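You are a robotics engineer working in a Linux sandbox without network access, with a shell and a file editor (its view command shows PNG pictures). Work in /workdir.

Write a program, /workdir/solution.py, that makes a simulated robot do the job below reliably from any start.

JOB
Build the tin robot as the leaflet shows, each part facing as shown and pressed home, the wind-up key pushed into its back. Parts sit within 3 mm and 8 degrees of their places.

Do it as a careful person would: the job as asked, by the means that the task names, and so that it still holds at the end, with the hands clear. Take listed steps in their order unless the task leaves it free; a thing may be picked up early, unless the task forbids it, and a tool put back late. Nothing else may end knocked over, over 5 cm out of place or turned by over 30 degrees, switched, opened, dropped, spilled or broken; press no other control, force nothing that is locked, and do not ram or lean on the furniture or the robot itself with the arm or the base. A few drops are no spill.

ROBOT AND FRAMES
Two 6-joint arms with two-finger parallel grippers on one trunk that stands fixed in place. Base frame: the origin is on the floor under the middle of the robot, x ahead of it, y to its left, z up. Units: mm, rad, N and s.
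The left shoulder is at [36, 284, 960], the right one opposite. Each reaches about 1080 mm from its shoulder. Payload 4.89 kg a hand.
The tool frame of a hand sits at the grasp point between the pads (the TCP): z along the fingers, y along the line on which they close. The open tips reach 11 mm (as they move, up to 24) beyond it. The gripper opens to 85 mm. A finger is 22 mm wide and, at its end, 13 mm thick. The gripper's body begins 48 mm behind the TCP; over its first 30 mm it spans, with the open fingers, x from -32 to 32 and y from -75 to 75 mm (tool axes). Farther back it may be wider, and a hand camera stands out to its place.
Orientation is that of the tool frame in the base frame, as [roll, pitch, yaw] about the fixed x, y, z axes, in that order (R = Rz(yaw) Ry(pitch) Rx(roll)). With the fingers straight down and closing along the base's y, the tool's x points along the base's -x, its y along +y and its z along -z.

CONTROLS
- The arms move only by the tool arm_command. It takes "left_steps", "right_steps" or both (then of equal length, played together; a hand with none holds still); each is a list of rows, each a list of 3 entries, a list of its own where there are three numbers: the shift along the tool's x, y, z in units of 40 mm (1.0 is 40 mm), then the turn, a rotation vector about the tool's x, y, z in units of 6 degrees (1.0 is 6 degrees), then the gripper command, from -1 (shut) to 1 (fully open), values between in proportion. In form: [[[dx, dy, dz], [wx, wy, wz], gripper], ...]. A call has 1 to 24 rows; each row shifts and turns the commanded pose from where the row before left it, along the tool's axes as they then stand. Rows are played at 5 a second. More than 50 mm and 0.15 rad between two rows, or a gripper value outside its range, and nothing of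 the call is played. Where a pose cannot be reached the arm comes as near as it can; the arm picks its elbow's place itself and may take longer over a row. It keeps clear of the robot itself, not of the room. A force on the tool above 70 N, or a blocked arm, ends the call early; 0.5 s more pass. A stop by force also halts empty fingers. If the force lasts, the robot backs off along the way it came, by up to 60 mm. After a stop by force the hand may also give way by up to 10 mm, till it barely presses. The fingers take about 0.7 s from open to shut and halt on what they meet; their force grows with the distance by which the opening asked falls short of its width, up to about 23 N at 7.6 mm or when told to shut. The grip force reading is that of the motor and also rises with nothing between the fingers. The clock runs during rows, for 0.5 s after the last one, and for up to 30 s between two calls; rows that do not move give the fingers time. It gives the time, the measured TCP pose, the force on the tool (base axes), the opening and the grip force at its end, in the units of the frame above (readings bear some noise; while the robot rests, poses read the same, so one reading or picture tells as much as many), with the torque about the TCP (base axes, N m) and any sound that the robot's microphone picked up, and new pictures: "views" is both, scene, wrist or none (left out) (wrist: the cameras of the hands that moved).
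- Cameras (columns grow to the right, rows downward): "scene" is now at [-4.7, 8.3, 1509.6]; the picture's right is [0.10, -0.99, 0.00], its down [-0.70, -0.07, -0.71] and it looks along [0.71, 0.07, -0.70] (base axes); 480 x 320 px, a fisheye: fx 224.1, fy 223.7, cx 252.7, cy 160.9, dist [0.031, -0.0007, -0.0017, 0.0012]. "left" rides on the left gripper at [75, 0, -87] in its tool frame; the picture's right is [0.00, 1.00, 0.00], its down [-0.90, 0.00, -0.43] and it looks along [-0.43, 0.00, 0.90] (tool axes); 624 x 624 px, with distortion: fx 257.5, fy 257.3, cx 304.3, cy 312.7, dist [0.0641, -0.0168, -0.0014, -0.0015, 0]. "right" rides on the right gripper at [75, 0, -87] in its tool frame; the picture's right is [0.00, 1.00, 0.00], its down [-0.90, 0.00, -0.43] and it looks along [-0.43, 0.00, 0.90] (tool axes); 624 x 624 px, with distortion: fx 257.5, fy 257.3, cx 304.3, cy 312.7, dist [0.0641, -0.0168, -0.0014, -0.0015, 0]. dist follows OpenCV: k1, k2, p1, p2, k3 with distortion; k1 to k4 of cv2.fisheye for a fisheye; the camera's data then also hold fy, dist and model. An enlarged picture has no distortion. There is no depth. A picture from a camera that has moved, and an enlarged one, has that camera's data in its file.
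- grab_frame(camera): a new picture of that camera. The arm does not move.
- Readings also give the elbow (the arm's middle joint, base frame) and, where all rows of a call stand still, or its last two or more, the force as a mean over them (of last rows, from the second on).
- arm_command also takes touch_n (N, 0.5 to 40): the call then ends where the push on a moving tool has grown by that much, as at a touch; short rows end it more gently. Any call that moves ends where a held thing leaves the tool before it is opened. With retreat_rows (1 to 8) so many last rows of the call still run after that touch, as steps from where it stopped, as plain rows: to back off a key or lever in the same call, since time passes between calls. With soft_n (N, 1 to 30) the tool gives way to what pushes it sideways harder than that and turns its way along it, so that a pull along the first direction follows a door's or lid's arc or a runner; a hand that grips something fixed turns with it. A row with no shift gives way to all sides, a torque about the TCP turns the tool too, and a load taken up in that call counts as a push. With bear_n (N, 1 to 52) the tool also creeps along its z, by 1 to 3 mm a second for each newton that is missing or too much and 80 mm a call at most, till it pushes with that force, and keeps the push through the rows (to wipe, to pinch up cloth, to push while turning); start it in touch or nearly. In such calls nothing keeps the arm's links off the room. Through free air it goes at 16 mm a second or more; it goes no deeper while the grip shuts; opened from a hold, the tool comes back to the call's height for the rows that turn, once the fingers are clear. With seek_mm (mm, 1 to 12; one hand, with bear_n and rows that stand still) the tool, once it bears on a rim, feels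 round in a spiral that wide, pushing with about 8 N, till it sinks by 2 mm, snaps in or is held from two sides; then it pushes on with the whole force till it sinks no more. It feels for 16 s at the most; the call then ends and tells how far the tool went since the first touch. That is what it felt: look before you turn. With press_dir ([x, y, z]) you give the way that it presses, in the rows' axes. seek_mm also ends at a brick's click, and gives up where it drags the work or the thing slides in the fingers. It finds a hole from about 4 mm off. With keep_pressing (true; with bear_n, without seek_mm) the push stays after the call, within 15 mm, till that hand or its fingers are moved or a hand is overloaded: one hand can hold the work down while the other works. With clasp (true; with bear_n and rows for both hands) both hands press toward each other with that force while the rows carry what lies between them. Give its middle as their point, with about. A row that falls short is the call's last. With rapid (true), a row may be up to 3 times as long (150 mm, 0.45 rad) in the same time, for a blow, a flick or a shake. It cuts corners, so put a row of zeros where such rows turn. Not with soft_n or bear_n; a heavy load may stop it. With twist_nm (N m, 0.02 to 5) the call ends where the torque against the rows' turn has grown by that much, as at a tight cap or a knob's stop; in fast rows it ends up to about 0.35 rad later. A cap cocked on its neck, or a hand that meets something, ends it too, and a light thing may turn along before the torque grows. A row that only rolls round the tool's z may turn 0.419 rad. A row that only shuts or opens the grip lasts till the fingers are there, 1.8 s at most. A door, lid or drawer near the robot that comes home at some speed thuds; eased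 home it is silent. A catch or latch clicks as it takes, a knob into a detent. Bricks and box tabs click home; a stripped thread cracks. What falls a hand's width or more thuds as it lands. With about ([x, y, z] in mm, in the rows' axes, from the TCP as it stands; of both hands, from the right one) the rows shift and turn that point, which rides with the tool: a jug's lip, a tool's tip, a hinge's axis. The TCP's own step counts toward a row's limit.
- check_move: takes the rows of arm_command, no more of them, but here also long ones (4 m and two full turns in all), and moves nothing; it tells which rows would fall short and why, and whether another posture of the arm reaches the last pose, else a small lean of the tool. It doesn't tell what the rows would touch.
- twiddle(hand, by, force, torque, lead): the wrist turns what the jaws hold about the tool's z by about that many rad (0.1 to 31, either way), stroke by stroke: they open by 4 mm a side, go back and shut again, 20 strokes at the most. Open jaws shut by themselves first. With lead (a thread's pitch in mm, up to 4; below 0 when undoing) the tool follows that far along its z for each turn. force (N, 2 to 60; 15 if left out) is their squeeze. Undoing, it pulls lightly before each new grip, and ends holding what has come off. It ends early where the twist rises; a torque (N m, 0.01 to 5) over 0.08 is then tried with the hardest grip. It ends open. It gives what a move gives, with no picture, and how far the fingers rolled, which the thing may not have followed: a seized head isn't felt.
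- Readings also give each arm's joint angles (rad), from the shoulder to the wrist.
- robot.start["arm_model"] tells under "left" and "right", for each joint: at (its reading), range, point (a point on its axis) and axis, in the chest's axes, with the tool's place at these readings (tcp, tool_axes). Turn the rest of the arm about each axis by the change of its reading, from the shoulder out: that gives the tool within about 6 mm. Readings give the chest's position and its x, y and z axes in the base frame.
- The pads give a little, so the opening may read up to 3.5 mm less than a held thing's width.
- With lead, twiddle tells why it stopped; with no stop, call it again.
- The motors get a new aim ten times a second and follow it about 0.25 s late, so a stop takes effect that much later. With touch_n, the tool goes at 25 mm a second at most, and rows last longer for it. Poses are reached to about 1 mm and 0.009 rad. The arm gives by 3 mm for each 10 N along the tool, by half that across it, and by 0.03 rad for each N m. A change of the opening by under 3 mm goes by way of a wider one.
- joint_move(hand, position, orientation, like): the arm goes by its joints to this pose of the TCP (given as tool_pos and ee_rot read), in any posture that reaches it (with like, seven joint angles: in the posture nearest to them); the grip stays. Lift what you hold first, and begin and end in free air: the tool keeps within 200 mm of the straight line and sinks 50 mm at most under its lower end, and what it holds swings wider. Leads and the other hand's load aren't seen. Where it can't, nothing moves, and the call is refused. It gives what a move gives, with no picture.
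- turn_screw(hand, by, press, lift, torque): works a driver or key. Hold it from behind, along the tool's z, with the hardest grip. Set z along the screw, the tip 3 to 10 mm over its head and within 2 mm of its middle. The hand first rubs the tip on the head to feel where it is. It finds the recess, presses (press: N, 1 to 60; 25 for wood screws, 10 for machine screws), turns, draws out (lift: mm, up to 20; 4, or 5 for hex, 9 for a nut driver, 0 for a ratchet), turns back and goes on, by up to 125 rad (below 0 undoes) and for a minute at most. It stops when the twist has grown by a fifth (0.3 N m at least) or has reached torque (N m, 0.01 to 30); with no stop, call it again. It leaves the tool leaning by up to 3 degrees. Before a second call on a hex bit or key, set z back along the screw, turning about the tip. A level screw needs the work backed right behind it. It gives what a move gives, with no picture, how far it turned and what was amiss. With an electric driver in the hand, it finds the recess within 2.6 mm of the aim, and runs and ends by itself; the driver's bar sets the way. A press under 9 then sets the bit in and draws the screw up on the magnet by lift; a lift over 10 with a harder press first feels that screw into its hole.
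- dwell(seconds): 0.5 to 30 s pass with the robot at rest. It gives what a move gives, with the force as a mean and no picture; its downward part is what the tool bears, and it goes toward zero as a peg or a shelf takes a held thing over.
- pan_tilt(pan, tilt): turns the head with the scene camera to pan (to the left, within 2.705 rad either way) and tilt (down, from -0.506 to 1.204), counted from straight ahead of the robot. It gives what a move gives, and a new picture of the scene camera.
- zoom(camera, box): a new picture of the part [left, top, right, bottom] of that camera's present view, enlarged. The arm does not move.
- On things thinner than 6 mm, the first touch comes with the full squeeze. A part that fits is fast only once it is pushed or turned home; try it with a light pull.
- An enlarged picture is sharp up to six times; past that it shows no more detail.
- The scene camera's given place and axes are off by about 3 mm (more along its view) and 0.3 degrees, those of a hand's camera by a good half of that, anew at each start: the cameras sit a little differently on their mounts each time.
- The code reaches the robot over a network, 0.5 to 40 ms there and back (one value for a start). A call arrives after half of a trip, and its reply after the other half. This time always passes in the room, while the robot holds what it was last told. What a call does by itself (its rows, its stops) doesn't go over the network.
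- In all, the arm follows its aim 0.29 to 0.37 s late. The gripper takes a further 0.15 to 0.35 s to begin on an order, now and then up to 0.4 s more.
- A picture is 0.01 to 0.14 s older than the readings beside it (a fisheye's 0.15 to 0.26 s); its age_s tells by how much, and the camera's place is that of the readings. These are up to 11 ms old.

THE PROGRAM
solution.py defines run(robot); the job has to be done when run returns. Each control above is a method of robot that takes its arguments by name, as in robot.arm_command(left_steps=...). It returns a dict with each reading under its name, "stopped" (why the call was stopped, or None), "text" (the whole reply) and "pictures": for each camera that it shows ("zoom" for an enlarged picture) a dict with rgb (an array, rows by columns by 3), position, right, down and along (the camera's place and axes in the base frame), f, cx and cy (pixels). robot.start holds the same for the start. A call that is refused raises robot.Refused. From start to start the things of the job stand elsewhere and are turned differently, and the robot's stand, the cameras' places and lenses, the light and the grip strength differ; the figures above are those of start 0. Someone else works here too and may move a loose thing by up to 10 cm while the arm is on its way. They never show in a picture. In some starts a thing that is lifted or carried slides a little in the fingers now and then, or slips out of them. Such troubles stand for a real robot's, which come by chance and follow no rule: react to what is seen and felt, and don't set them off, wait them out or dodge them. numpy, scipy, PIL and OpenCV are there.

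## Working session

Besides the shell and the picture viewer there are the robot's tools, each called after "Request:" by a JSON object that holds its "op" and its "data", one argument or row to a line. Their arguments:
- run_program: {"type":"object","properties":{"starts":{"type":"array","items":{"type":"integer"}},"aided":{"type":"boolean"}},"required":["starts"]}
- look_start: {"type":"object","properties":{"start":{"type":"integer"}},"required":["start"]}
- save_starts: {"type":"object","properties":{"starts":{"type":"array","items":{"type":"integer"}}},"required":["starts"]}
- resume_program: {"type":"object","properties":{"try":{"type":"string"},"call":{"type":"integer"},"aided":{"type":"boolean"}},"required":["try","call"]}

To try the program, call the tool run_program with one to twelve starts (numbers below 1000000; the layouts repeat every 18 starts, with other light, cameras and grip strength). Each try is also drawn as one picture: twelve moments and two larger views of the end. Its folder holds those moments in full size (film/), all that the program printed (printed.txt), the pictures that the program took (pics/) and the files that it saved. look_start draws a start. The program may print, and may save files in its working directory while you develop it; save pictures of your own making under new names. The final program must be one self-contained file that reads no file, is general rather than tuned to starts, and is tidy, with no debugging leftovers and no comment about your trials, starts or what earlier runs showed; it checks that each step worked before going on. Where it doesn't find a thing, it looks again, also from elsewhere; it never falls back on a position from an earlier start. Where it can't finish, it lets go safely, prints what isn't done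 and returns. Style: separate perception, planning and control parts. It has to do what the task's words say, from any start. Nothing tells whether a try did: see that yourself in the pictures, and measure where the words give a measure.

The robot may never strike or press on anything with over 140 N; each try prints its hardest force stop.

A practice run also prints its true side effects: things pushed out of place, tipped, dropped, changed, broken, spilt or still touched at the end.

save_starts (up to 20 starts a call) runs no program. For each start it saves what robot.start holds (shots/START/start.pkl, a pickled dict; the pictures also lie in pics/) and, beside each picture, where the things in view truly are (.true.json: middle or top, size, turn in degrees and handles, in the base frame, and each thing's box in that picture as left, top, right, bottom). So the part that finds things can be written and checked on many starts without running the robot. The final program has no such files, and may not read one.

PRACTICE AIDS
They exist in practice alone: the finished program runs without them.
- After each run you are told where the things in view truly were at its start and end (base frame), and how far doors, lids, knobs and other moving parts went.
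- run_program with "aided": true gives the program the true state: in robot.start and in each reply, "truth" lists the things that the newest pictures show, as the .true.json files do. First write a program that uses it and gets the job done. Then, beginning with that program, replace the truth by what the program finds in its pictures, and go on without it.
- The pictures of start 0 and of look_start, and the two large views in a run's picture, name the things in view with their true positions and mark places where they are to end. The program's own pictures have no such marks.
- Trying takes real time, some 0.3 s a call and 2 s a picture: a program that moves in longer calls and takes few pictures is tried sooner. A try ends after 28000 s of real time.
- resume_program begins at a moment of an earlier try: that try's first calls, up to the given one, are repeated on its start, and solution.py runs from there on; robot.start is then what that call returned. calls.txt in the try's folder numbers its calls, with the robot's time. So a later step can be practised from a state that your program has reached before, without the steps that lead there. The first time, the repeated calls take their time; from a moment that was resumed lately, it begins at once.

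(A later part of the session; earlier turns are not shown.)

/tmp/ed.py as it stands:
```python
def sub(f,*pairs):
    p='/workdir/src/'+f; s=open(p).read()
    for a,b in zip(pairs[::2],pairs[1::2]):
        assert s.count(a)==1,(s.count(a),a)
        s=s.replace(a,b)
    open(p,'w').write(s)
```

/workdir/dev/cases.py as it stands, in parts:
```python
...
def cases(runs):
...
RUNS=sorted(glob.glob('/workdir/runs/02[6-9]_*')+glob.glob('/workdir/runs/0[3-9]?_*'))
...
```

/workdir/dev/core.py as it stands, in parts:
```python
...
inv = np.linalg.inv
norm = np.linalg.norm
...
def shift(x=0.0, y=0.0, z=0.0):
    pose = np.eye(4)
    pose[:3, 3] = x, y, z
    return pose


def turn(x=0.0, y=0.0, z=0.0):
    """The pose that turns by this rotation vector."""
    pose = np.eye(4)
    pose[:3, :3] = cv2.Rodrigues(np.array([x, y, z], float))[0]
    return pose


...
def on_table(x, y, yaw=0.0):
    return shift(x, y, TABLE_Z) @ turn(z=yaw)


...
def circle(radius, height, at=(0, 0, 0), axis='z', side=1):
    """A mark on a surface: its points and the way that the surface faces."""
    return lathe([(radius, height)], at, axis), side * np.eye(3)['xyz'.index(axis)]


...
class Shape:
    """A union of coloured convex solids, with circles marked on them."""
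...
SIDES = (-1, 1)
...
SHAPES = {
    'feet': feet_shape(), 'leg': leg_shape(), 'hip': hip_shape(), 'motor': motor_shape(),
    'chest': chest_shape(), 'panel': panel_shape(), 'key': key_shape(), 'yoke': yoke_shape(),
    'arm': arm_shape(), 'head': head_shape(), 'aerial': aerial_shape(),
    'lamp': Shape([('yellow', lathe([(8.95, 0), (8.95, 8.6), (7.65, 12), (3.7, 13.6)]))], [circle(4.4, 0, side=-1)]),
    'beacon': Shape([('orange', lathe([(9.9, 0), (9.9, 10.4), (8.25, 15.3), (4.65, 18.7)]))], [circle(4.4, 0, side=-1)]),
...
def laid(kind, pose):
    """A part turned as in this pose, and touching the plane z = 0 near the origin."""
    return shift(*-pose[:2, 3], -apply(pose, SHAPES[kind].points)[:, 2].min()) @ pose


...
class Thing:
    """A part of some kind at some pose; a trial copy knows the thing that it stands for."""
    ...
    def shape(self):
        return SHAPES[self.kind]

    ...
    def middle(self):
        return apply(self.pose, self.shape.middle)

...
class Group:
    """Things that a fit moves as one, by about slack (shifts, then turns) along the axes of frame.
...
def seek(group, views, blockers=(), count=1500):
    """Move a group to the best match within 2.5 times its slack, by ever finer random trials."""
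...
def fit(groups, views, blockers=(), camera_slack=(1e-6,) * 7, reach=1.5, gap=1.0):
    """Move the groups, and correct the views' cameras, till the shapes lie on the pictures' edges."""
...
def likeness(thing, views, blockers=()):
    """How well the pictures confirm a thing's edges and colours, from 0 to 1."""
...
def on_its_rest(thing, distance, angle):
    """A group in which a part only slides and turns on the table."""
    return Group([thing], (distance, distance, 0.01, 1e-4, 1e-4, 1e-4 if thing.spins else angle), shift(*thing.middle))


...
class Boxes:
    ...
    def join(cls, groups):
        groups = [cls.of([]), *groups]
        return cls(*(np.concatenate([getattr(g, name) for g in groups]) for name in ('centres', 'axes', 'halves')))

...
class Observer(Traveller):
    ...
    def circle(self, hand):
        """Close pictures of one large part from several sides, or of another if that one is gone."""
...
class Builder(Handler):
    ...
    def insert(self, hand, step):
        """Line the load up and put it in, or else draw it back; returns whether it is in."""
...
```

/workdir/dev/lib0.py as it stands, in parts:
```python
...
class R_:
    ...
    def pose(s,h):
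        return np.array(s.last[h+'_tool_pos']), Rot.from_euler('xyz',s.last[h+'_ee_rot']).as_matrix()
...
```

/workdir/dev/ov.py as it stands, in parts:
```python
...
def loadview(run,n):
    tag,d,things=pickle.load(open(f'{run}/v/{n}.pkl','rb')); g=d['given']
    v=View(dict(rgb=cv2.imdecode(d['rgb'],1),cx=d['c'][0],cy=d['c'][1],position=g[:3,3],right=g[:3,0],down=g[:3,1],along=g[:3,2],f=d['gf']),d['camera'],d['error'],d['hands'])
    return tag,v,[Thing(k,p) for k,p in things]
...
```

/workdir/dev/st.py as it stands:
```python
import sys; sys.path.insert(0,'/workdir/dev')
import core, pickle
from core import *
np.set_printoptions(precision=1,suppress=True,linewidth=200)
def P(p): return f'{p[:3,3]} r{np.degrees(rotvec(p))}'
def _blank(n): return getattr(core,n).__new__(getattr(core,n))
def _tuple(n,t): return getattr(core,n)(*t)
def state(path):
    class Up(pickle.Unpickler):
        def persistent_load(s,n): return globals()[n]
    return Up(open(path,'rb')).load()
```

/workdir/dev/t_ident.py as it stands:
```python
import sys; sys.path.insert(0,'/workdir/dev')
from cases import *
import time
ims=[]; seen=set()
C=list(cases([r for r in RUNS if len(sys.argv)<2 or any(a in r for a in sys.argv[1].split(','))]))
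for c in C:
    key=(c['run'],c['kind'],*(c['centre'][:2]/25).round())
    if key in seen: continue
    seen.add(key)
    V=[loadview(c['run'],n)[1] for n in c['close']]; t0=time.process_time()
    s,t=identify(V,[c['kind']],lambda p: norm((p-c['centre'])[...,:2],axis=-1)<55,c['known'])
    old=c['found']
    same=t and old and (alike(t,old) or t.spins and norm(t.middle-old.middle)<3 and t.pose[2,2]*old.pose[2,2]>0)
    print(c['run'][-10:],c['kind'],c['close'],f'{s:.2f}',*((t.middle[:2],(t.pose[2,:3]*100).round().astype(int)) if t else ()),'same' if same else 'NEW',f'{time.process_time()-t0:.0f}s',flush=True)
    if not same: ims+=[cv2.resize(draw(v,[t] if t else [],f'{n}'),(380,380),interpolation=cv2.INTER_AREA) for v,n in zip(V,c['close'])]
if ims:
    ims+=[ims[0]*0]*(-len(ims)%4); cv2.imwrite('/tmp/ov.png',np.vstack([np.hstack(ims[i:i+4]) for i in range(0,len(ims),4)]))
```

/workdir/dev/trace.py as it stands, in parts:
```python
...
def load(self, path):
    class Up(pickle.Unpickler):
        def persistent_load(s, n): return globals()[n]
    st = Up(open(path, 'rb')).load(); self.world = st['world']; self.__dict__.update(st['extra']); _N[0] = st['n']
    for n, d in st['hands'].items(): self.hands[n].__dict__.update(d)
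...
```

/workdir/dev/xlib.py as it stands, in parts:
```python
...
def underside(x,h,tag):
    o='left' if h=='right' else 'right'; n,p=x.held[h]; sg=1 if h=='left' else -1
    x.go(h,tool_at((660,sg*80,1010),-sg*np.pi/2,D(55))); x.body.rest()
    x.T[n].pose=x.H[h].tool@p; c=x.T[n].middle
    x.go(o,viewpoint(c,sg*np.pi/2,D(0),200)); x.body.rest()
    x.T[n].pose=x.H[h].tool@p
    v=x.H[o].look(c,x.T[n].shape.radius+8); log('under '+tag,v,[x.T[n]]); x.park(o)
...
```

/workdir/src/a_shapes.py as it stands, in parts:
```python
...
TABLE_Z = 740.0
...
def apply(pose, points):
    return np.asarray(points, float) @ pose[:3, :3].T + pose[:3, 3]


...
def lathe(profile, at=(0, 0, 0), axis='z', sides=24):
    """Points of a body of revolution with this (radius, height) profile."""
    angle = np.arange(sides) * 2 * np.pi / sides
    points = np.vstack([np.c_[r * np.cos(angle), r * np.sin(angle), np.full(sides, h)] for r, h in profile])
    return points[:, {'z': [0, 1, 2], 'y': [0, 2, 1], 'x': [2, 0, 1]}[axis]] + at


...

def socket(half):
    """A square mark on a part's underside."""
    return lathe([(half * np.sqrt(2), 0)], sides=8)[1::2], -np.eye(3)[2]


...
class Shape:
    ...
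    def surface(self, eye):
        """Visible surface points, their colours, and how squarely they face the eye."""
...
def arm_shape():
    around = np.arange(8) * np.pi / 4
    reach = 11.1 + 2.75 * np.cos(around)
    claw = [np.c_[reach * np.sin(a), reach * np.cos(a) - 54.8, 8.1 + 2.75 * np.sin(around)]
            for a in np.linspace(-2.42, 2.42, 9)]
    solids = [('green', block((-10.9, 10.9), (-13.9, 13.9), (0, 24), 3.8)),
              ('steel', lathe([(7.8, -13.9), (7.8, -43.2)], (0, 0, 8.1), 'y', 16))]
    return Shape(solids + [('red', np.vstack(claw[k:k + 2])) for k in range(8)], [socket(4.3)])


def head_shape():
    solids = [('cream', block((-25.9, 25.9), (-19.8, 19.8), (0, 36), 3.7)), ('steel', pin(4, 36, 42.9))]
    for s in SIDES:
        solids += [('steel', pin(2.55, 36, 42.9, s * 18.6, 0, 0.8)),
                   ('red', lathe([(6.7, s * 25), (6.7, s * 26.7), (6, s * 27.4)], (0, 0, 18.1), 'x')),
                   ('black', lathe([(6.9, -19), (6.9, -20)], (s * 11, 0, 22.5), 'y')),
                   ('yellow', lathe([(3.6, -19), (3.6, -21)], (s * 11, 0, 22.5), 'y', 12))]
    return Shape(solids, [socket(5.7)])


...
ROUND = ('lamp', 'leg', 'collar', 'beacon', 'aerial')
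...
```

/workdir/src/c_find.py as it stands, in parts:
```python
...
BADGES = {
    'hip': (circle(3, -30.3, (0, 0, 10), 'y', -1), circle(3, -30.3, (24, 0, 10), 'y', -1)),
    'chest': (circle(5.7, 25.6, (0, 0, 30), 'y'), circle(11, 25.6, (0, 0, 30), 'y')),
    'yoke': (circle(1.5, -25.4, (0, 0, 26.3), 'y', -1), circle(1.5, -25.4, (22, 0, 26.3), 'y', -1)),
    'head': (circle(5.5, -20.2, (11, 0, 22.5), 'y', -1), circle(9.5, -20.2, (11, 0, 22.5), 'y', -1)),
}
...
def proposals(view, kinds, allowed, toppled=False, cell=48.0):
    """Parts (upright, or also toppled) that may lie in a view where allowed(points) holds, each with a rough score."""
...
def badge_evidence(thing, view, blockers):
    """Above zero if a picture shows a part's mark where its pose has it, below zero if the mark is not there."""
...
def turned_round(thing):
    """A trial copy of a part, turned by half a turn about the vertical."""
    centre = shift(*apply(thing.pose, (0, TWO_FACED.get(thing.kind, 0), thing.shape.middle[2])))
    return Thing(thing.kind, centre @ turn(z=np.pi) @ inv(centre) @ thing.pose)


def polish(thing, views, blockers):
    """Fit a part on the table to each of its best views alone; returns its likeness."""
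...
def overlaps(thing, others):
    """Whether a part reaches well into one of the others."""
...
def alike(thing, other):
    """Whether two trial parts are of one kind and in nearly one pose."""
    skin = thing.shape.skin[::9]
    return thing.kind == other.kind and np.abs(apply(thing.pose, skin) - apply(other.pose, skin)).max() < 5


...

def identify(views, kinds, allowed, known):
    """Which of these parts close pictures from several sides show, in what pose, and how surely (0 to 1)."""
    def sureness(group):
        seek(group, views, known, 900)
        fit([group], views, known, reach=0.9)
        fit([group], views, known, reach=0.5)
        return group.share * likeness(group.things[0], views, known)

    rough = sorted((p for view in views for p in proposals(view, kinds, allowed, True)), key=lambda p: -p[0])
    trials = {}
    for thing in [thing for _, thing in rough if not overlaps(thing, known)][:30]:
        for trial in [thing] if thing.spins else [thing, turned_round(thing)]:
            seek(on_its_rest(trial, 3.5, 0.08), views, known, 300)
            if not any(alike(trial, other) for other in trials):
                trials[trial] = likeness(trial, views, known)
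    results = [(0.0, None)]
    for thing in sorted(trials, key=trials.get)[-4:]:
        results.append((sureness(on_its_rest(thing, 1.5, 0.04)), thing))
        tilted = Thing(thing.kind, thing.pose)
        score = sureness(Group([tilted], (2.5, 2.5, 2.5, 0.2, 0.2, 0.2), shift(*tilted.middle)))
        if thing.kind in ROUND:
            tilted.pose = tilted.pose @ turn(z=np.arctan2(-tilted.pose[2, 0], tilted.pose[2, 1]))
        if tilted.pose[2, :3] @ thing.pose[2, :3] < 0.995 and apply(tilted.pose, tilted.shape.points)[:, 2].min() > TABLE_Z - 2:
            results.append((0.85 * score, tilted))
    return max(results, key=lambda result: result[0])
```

View /tmp/ov.png

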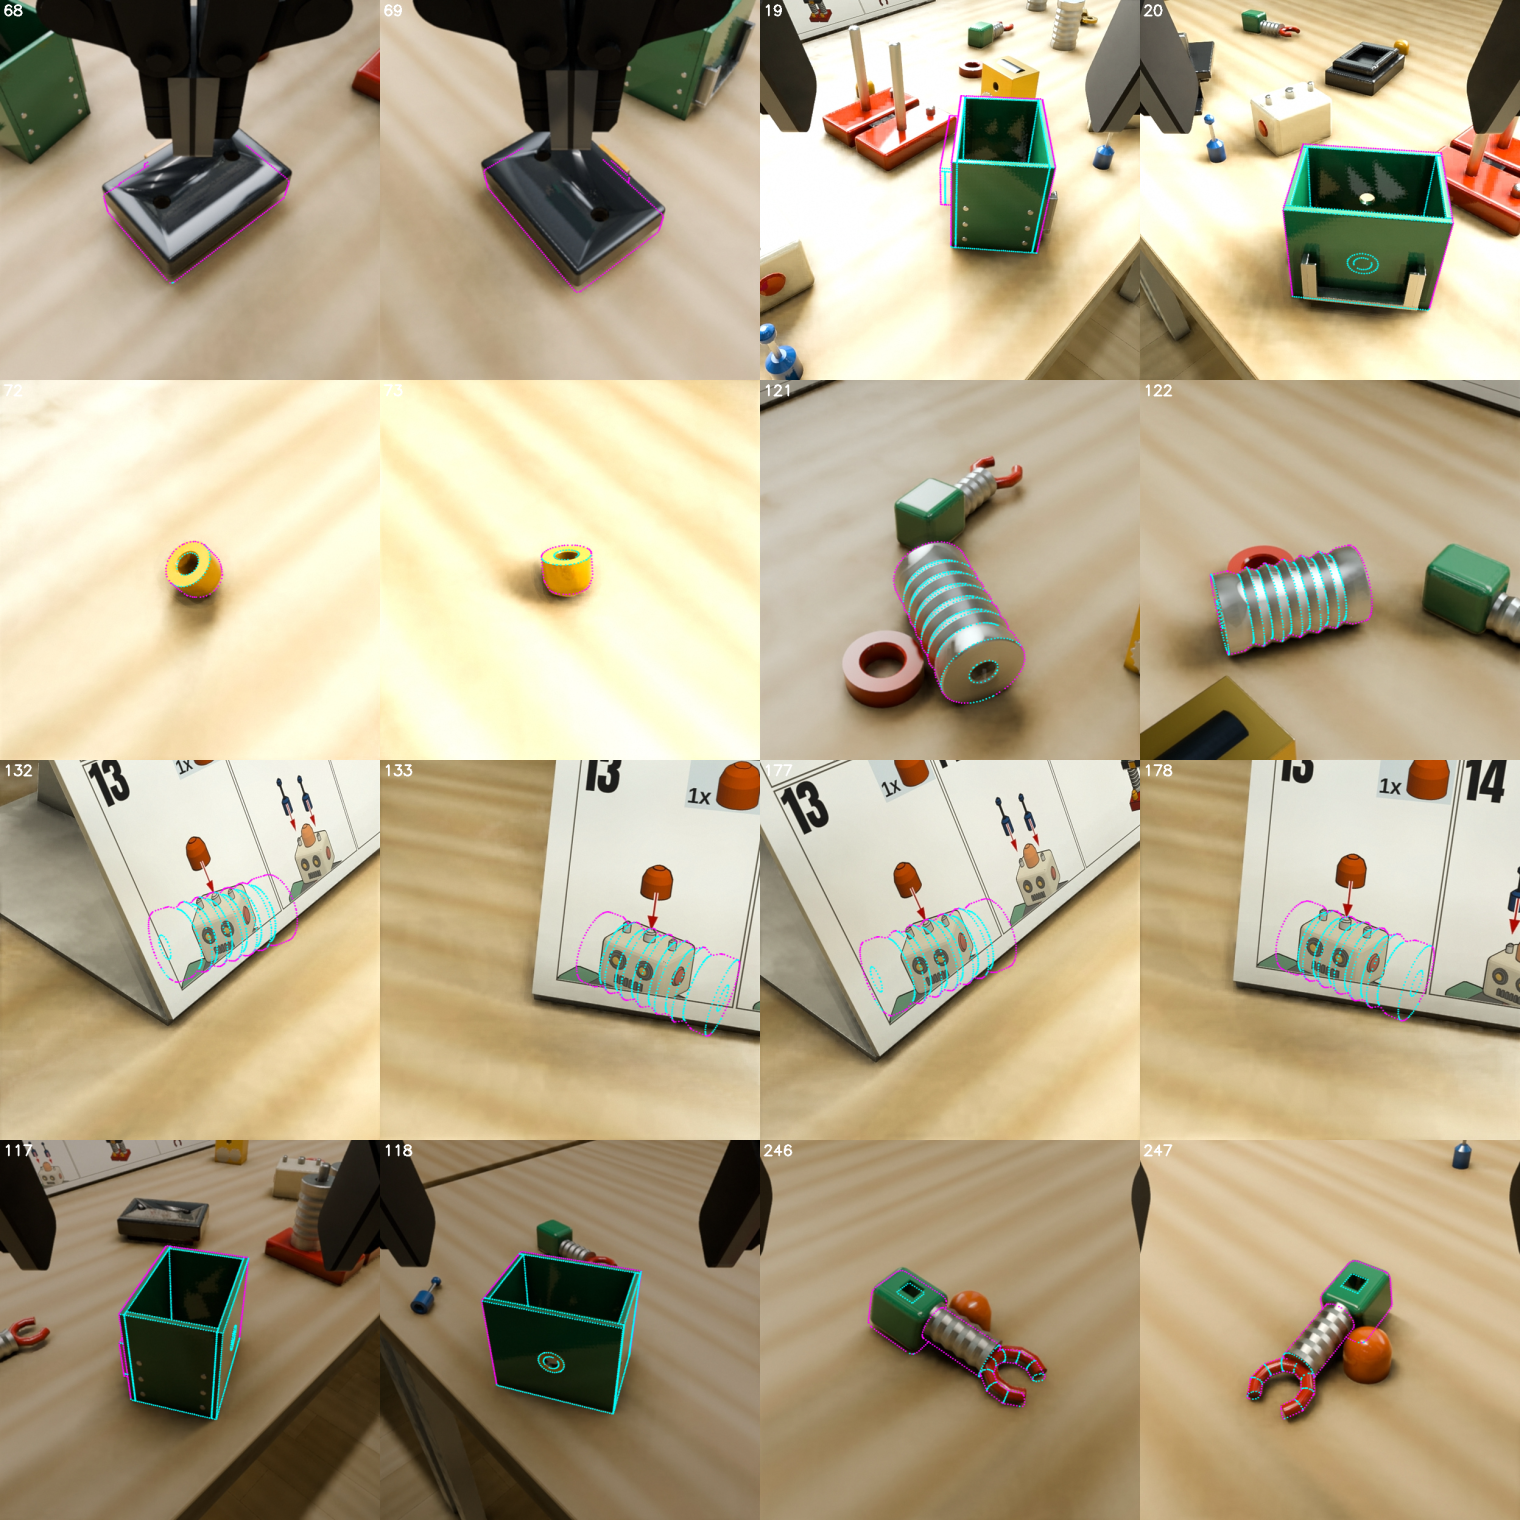

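```bash
cd /workdir; cat > /tmp/c4.py <<'EOF'
import sys; sys.path.insert(0,'/workdir/dev')
from cases import *
import core
def rect(a,b,z): return np.array([(a,b,z),(-a,b,z),(-a,-b,z),(a,-b,z)],float), np.eye(3)[2]
old=SHAPES['hip']
marks=[circle(4.5, 0, (s * 22, 0, 0), side=-1) for s in SIDES]
for name,m in (('plain',marks),('pocket',marks+[rect(21.3,15.5,24)]),('both',marks+[rect(21.3,15.5,24),rect(31.2,21,24)])):
  SHAPES['hip']=Shape(old.solids,m); print(name)
  for c in cases(RUNS):
    if c['kind'] not in ('hip',) + (('chest',) if name=='plain' else ()): continue
    V=[loadview(c['run'],n)[1] for n in c['close']]; t=c['found']; known=[k for k in c['known'] if norm(k.middle-t.middle)>45]
    if c['close']==[19,20]: t=loadview(c['run'],34)[2][0]
    out=[]
    for flip in (np.eye(4),turn(z=np.pi),turn(y=np.pi),turn(x=np.pi)):
        m=shift(*(0,0,t.shape.middle[2])); p=t.pose@m@flip@inv(m); p=on_table(*p[:2,3])@laid(t.kind,p)
        x=Thing(t.kind,p); seek(on_its_rest(x,3.5,0.08),V,known,600); g=on_its_rest(x,1.5,0.04); seek(g,V,known,900); fit([g],V,known,reach=0.9); fit([g],V,known,reach=0.5)
        l=likeness(x,V,known); out.append(f'z{p[2,2]:.0f} s{g.share:.2f} L{g.length:.0f} l{l:.2f} E{(g.share-0.2)*g.length*l:.0f}')
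    print(c['run'][-6:],c['kind'],c['close'],' | '.join(out),flush=True)
EOF
python3 /tmp/c4.py
```

```text
plain
start3 hip [68, 69] z-1 s0.38 L474 l0.68 E58 | z-1 s0.39 L482 l0.66 E62 | z1 s0.46 L466 l0.61 E76 | z1 s0.41 L466 l0.62 E59
start5 chest [19, 20] z1 s0.49 L1360 l0.87 E345 | z1 s0.51 L1169 l0.84 E302 | z-1 s0.45 L1381 l0.78 E269 | z-1 s0.51 L1147 l0.84 E301
start5 chest [34, 35] z1 s0.45 L1539 l0.88 E336 | z1 s0.45 L1186 l0.87 E259 | z-1 s0.40 L1487 l0.78 E236 | z-1 s0.44 L1236 l0.87 E254
start6 hip [115, 116] z-1 s0.51 L576 l0.71 E128 | z-1 s0.47 L615 l0.69 E112 | z1 s0.33 L498 l0.63 E40 | z1 s0.33 L560 l0.62 E44
start6 chest [117, 118] z-1 s0.48 L1196 l0.94 E315 | z-1 s0.32 L1548 l0.73 E138 | z1 s0.49 L1142 l0.94 E316 | z1 s0.35 L1588 l0.74 E176
start6 hip [130, 131] z1 s0.45 L490 l0.71 E87 | z1 s0.41 L494 l0.66 E69 | z-1 s0.28 L584 l0.57 E27 | z-1 s0.31 L567 l0.55 E35
start6 hip [144, 145] z1 s0.45 L505 l0.71 E89 | z1 s0.41 L511 l0.68 E73 | z-1 s0.30 L600 l0.56 E33 | z-1 s0.32 L578 l0.56 E38
start6 chest [181, 182] z0 s0.40 L1586 l0.81 E255 | z0 s0.19 L1271 l0.63 E-5 | z-0 s0.32 L1567 l0.68 E129 | z-0 s0.19 L1272 l0.62 E-5
start6 chest [192, 193] z-0 s0.36 L1602 l0.81 E211 | z-0 s0.22 L1263 l0.65 E19 | z0 s0.29 L1581 l0.66 E98 | z0 s0.22 L1264 l0.65 E20
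pocket
start3 hip [68, 69] z-1 s0.38 L474 l0.68 E58 | z-1 s0.39 L482 l0.66 E62 | z1 s0.42 L537 l0.60 E70 | z1 s0.37 L536 l0.60 E54
start6 hip [115, 116] z-1 s0.51 L576 l0.71 E128 | z-1 s0.47 L615 l0.69 E112 | z1 s0.24 L602 l0.61 E15 | z1 s0.24 L664 l0.62 E15
start6 hip [130, 131] z1 s0.43 L593 l0.70 E94 | z1 s0.39 L596 l0.66 E76 | z-1 s0.28 L584 l0.57 E27 | z-1 s0.31 L567 l0.55 E35
start6 hip [144, 145] z1 s0.42 L609 l0.70 E95 | z1 s0.39 L613 l0.67 E80 | z-1 s0.30 L600 l0.56 E33 | z-1 s0.32 L578 l0.56 E38
both
start3 hip [68, 69] z-1 s0.38 L474 l0.68 E58 | z-1 s0.39 L482 l0.66 E62 | z1 s0.38 L640 l0.58 E68 | z1 s0.34 L638 l0.59 E54
start6 hip [115, 116] z-1 s0.51 L576 l0.71 E128 | z-1 s0.47 L615 l0.69 E112 | z1 s0.27 L748 l0.61 E31 | z1 s0.26 L809 l0.60 E31
start6 hip [130, 131] z1 s0.38 L740 l0.70 E94 | z1 s0.35 L742 l0.67 E75 | z-1 s0.28 L584 l0.57 E27 | z-1 s0.31 L567 l0.55 E35
start6 hip [144, 145] z1 s0.38 L755 l0.70 E98 | z1 s0.36 L759 l0.68 E81 | z-1 s0.30 L600 l0.56 E33 | z-1 s0.32 L578 l0.56 E38
```

```bash
cd /workdir; cat > /tmp/e1.py <<'EOF'
import sys; sys.path.insert(0,'/workdir/dev')
from ed import sub
sub('a_shapes.py', '''def socket(half):
    """A square mark on a part's underside."""
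    return lathe([(half * np.sqrt(2), 0)], sides=8)[1::2], -np.eye(3)[2]
''', '''def oblong(half_x, half_y, height, side):
    """A rectangular mark on a level surface."""
    corners = np.array([(1, 1, 1), (-1, 1, 1), (-1, -1, 1), (1, -1, 1)]) * (half_x, half_y, height)
    return corners, np.array([0, 0, side])
''',
"[socket(4.3)]", "[oblong(4.3, 4.3, 0, -1)]", "[socket(5.7)]", "[oblong(5.7, 5.7, 0, -1)]",
"[circle(4.5, 0, (s * 22, 0, 0), side=-1) for s in SIDES]", "[oblong(21.3, 15.5, 24, 1), *(circle(4.5, 0, (s * 22, 0, 0), side=-1) for s in SIDES)]")
s=open('/workdir/src/c_find.py').read(); s=s[:s.index('def identify(')]+'''def identify(views, kinds, allowed, known):
    """The part of these kinds that explains most in close pictures, resting or leaning, and how sure it is (0 to 1)."""
    def judge(group, prior):
        seek(group, views, known, 900)
        fit([group], views, known, reach=0.9)
        fit([group], views, known, reach=0.5)
        share, like = prior * group.share, likeness(group.things[0], views, known)
        return (share - 0.2) * group.length * like, group.things[0], share * like

    rough = sorted((p for view in views for p in proposals(view, kinds, allowed, True)), key=lambda p: -p[0])
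    trials, verdicts = {}, [(0.0, None, 0.0)]
    for thing in [thing for _, thing in rough if not overlaps(thing, known)][:30]:
        for trial in [thing] if thing.spins else [thing, turned_round(thing)]:
            seek(on_its_rest(trial, 3.5, 0.08), views, known, 300)
            if not any(alike(trial, other) for other in trials):
                trials[trial] = likeness(trial, views, known)
    for thing in sorted(trials, key=trials.get)[-6:]:
        verdicts.append(judge(on_its_rest(thing, 1.5, 0.04), 1.0))
        leaning = Thing(thing.kind, thing.pose)
        verdict = judge(Group([leaning], (2.5, 2.5, 2.5, 0.2, 0.2, 0.2), shift(*leaning.middle)), 0.85)
        if thing.kind in ROUND:
            leaning.pose = leaning.pose @ turn(z=np.arctan2(-leaning.pose[2, 0], leaning.pose[2, 1]))
        lowest = apply(leaning.pose, leaning.shape.points)[:, 2].min()
        if abs(leaning.pose[2, :3] @ thing.pose[2, :3]) < 0.995 and lowest > TABLE_Z - 2:
            verdicts.append(verdict)
    return max(verdicts, key=lambda verdict: verdict[0])[1:]
'''
open('/workdir/src/c_find.py','w').write(s)
EOF
python3 /tmp/e1.py; ./build.sh; sed -i 's/    s,t=identify/    t,s=identify/' dev/t_ident.py
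cat > /tmp/c5.py <<'EOF'
import sys; sys.path.insert(0,'/workdir/dev')
from cases import *
# rail badge on all saved chest views
mark=(np.vstack([circle(2,-31.8,(s*24,0,15),'y',-1)[0] for s in SIDES]),0)
BADGES['chest']=(mark,circle(6,-25.4,(0,0,30),'y',-1))
for run in RUNS:
    for n in range(len(os.listdir(run+'/v'))):
        tag,d,things=pickle.load(open(f'{run}/v/{n}.pkl','rb'))
        ch=[Thing(k,p) for k,p in things if k=='chest']
        if len(things)>2 or not ch or abs(ch[0].pose[2,2])<0.95 or tag=='line_up' or ch[0].middle[2]>780: continue
        v=loadview(run,n)[1]; t=ch[0]; out=[]
        for flip in (np.eye(4),turn(z=np.pi),turn(y=np.pi),turn(x=np.pi)):
            m=shift(*(0,0,t.shape.middle[2])); x=Thing('chest',t.pose@m@flip@inv(m)); polish(x,[v],[]); out.append(f'z{x.pose[2,2]:.0f} {badge_evidence(x,v,[]):.2f}')
        print(run[-10:],n,tag,out,flush=True)
EOF
python3 /tmp/c5.py & python3 dev/t_ident.py 028,027_start3 > /tmp/ident.txt; wait; cat /tmp/ident.txt
```

```text
026_start0 57 take ['z1 0.00', 'z1 0.00', 'z-1 0.00', 'z-1 0.00']
027_start1 19 tell_front ['z1 0.00', 'z1 0.88', 'z-1 0.00', 'z-1 -0.34']
027_start1 59 take ['z1 0.00', 'z1 0.00', 'z-1 0.00', 'z-1 0.00']
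027_start2 14 tell_front ['z1 0.00', 'z1 0.66', 'z-1 0.00', 'z-1 0.35']
027_start2 50 take ['z1 0.00', 'z1 0.00', 'z-1 0.00', 'z-1 0.00']
027_start3 18 tell_front ['z1 0.00', 'z1 1.32', 'z-1 0.00', 'z-1 0.27']
027_start4 16 tell_front ['z1 0.00', 'z1 0.92', 'z-1 0.00', 'z-1 -0.35']
027_start4 49 take ['z1 0.00', 'z1 0.00', 'z-1 0.00', 'z-1 0.00']
028_start5 18 search ['z1 0.00', 'z1 1.65', 'z-1 0.00', 'z-1 0.00']
028_start5 24 search ['z1 0.00', 'z1 0.00', 'z-1 0.00', 'z-1 0.00']
028_start5 25 search ['z1 0.00', 'z1 0.00', 'z-1 0.00', 'z-1 0.00']
028_start5 26 search ['z1 0.00', 'z1 0.00', 'z-1 0.00', 'z-1 0.00']
028_start5 27 search ['z1 0.00', 'z1 0.00', 'z-1 0.00', 'z-1 0.00']
028_start5 28 search ['z1 0.00', 'z1 0.00', 'z-1 0.00', 'z-1 0.00']
028_start5 29 search ['z1 0.00', 'z1 0.00', 'z-1 0.00', 'z-1 0.00']
028_start5 30 search ['z1 0.28', 'z1 0.00', 'z-1 0.00', 'z-1 0.00']
028_start5 31 search ['z1 0.00', 'z1 0.00', 'z-1 0.00', 'z-1 0.00']
028_start5 34 search ['z1 0.00', 'z1 0.00', 'z-1 0.00', 'z-1 0.00']
028_start5 35 search ['z1 0.80', 'z1 0.00', 'z-1 0.17', 'z-1 0.00']
028_start5 36 tell_front ['z1 0.00', 'z1 0.76', 'z-1 0.00', 'z-1 0.19']
028_start5 48 take ['z1 0.84', 'z1 0.00', 'z-1 0.00', 'z-1 0.00']
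028_start5 49 put_down ['z1 0.45', 'z1 0.00', 'z-1 0.00', 'z-1 0.00']
028_start6 19 tell_front ['z1 0.00', 'z1 0.80', 'z-1 0.00', 'z-1 -0.23']
028_start6 117 search ['z-1 0.00', 'z-1 0.00', 'z1 0.00', 'z1 -0.03']
028_start6 118 search ['z-1 0.00', 'z-1 0.68', 'z1 0.00', 'z1 0.86']
028_start6 170 take ['z-1 0.00', 'z-1 0.00', 'z1 0.00', 'z1 0.00']
028_start6 197 put_down ['z1 0.22', 'z1 0.00', 'z-1 -0.39', 'z-1 0.00']
028_start6 198 tell_front ['z1 0.00', 'z1 1.17', 'z-1 0.00', 'z-1 -0.39']
028_start6 199 take ['z1 0.00', 'z1 0.00', 'z-1 0.00', 'z-1 0.00']
027_start3 feet [35, 36] 0.44 [867.7 108.7] [  0   0 100] same 20s
027_start3 collar [66, 67] 0.52 [836.1  57.3] [  0   0 100] same 3s
027_start3 hip [68, 69] 0.25 [775.3 178.4] [  0   0 100] NEW 7s
028_start5 chest [19, 20] 0.43 [663.   70.7] [  0   0 100] NEW 32s
028_start5 lamp [32, 33] 0.46 [855.5  34.6] [  0   0 100] same 2s
028_start5 chest [34, 35] 0.39 [663.  71.] [  0   0 100] same 33s
028_start5 aerial [46, 47] 0.56 [ 713.3 -181.9] [  0   0 100] same 3s
028_start5 feet [59, 60] 0.47 [784.2  60.5] [  0   0 100] same 19s
028_start5 lamp [72, 73] 0.36 [857.6  38.6] [  0  49 -87] NEW 2s
028_start5 leg [110, 111] 0.29 [ 789.1 -162.7] [  0 100   0] same 18s
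028_start5 leg [121, 122] 0.34 [ 808.3 -100.7] [  0 100   0] NEW 17s
028_start5 leg [132, 133] 0.00 NEW 18s
028_start5 head [174, 175] 0.33 [723.2 201.5] [  0   0 100] same 15s
028_start5 leg [177, 178] 0.00 NEW 19s
028_start6 aerial [29, 30] 0.52 [794.3 110.5] [  0   0 100] same 2s
028_start6 feet [40, 41] 0.55 [685.4  84.4] [  0   0 100] same 18s
028_start6 lamp [53, 54] 0.63 [ 806.8 -380.9] [  0   0 100] same 2s
028_start6 lamp [64, 65] 0.75 [ 765.9 -281.4] [  0   0 100] same 2s
028_start6 leg [83, 84] 0.38 [862.9 263. ] [  0   0 100] same 15s
028_start6 leg [94, 95] 0.34 [729.5 129.9] [  0   0 100] same 15s
028_start6 aerial [113, 114] 0.35 [623.7 355.5] [  0  99 -11] same 3s
028_start6 hip [115, 116] 0.36 [793.2 118.7] [   0    0 -100] same 8s
028_start6 chest [117, 118] 0.47 [649.6 235.2] [  0   0 100] NEW 38s
028_start6 hip [130, 131] 0.30 [743.  239.8] [  0   0 100] same 9s
028_start6 arm [133, 134] 0.38 [743.5 340.1] [  0   0 100] same 14s
028_start6 hip [144, 145] 0.30 [746.2 232.9] [  0   0 100] same 9s
028_start6 motor [162, 163] 0.44 [694.8 141.1] [   0 -100    0] same 8s
028_start6 chest [181, 182] 0.32 [740.2 209.9] [   0 -100    0] same 40s
028_start6 chest [192, 193] 0.29 [686.4 166.7] [   0 -100    0] same 41s
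028_start6 yoke [224, 225] 0.40 [ 650.7 -137.7] [  0   0 100] same 17s
028_start6 beacon [244, 245] 0.50 [ 836.9 -420.6] [  0   0 100] same 2s
028_start6 arm [246, 247] 0.24 [ 829.3 -402.8] [  0  24 -97] NEW 12s
```

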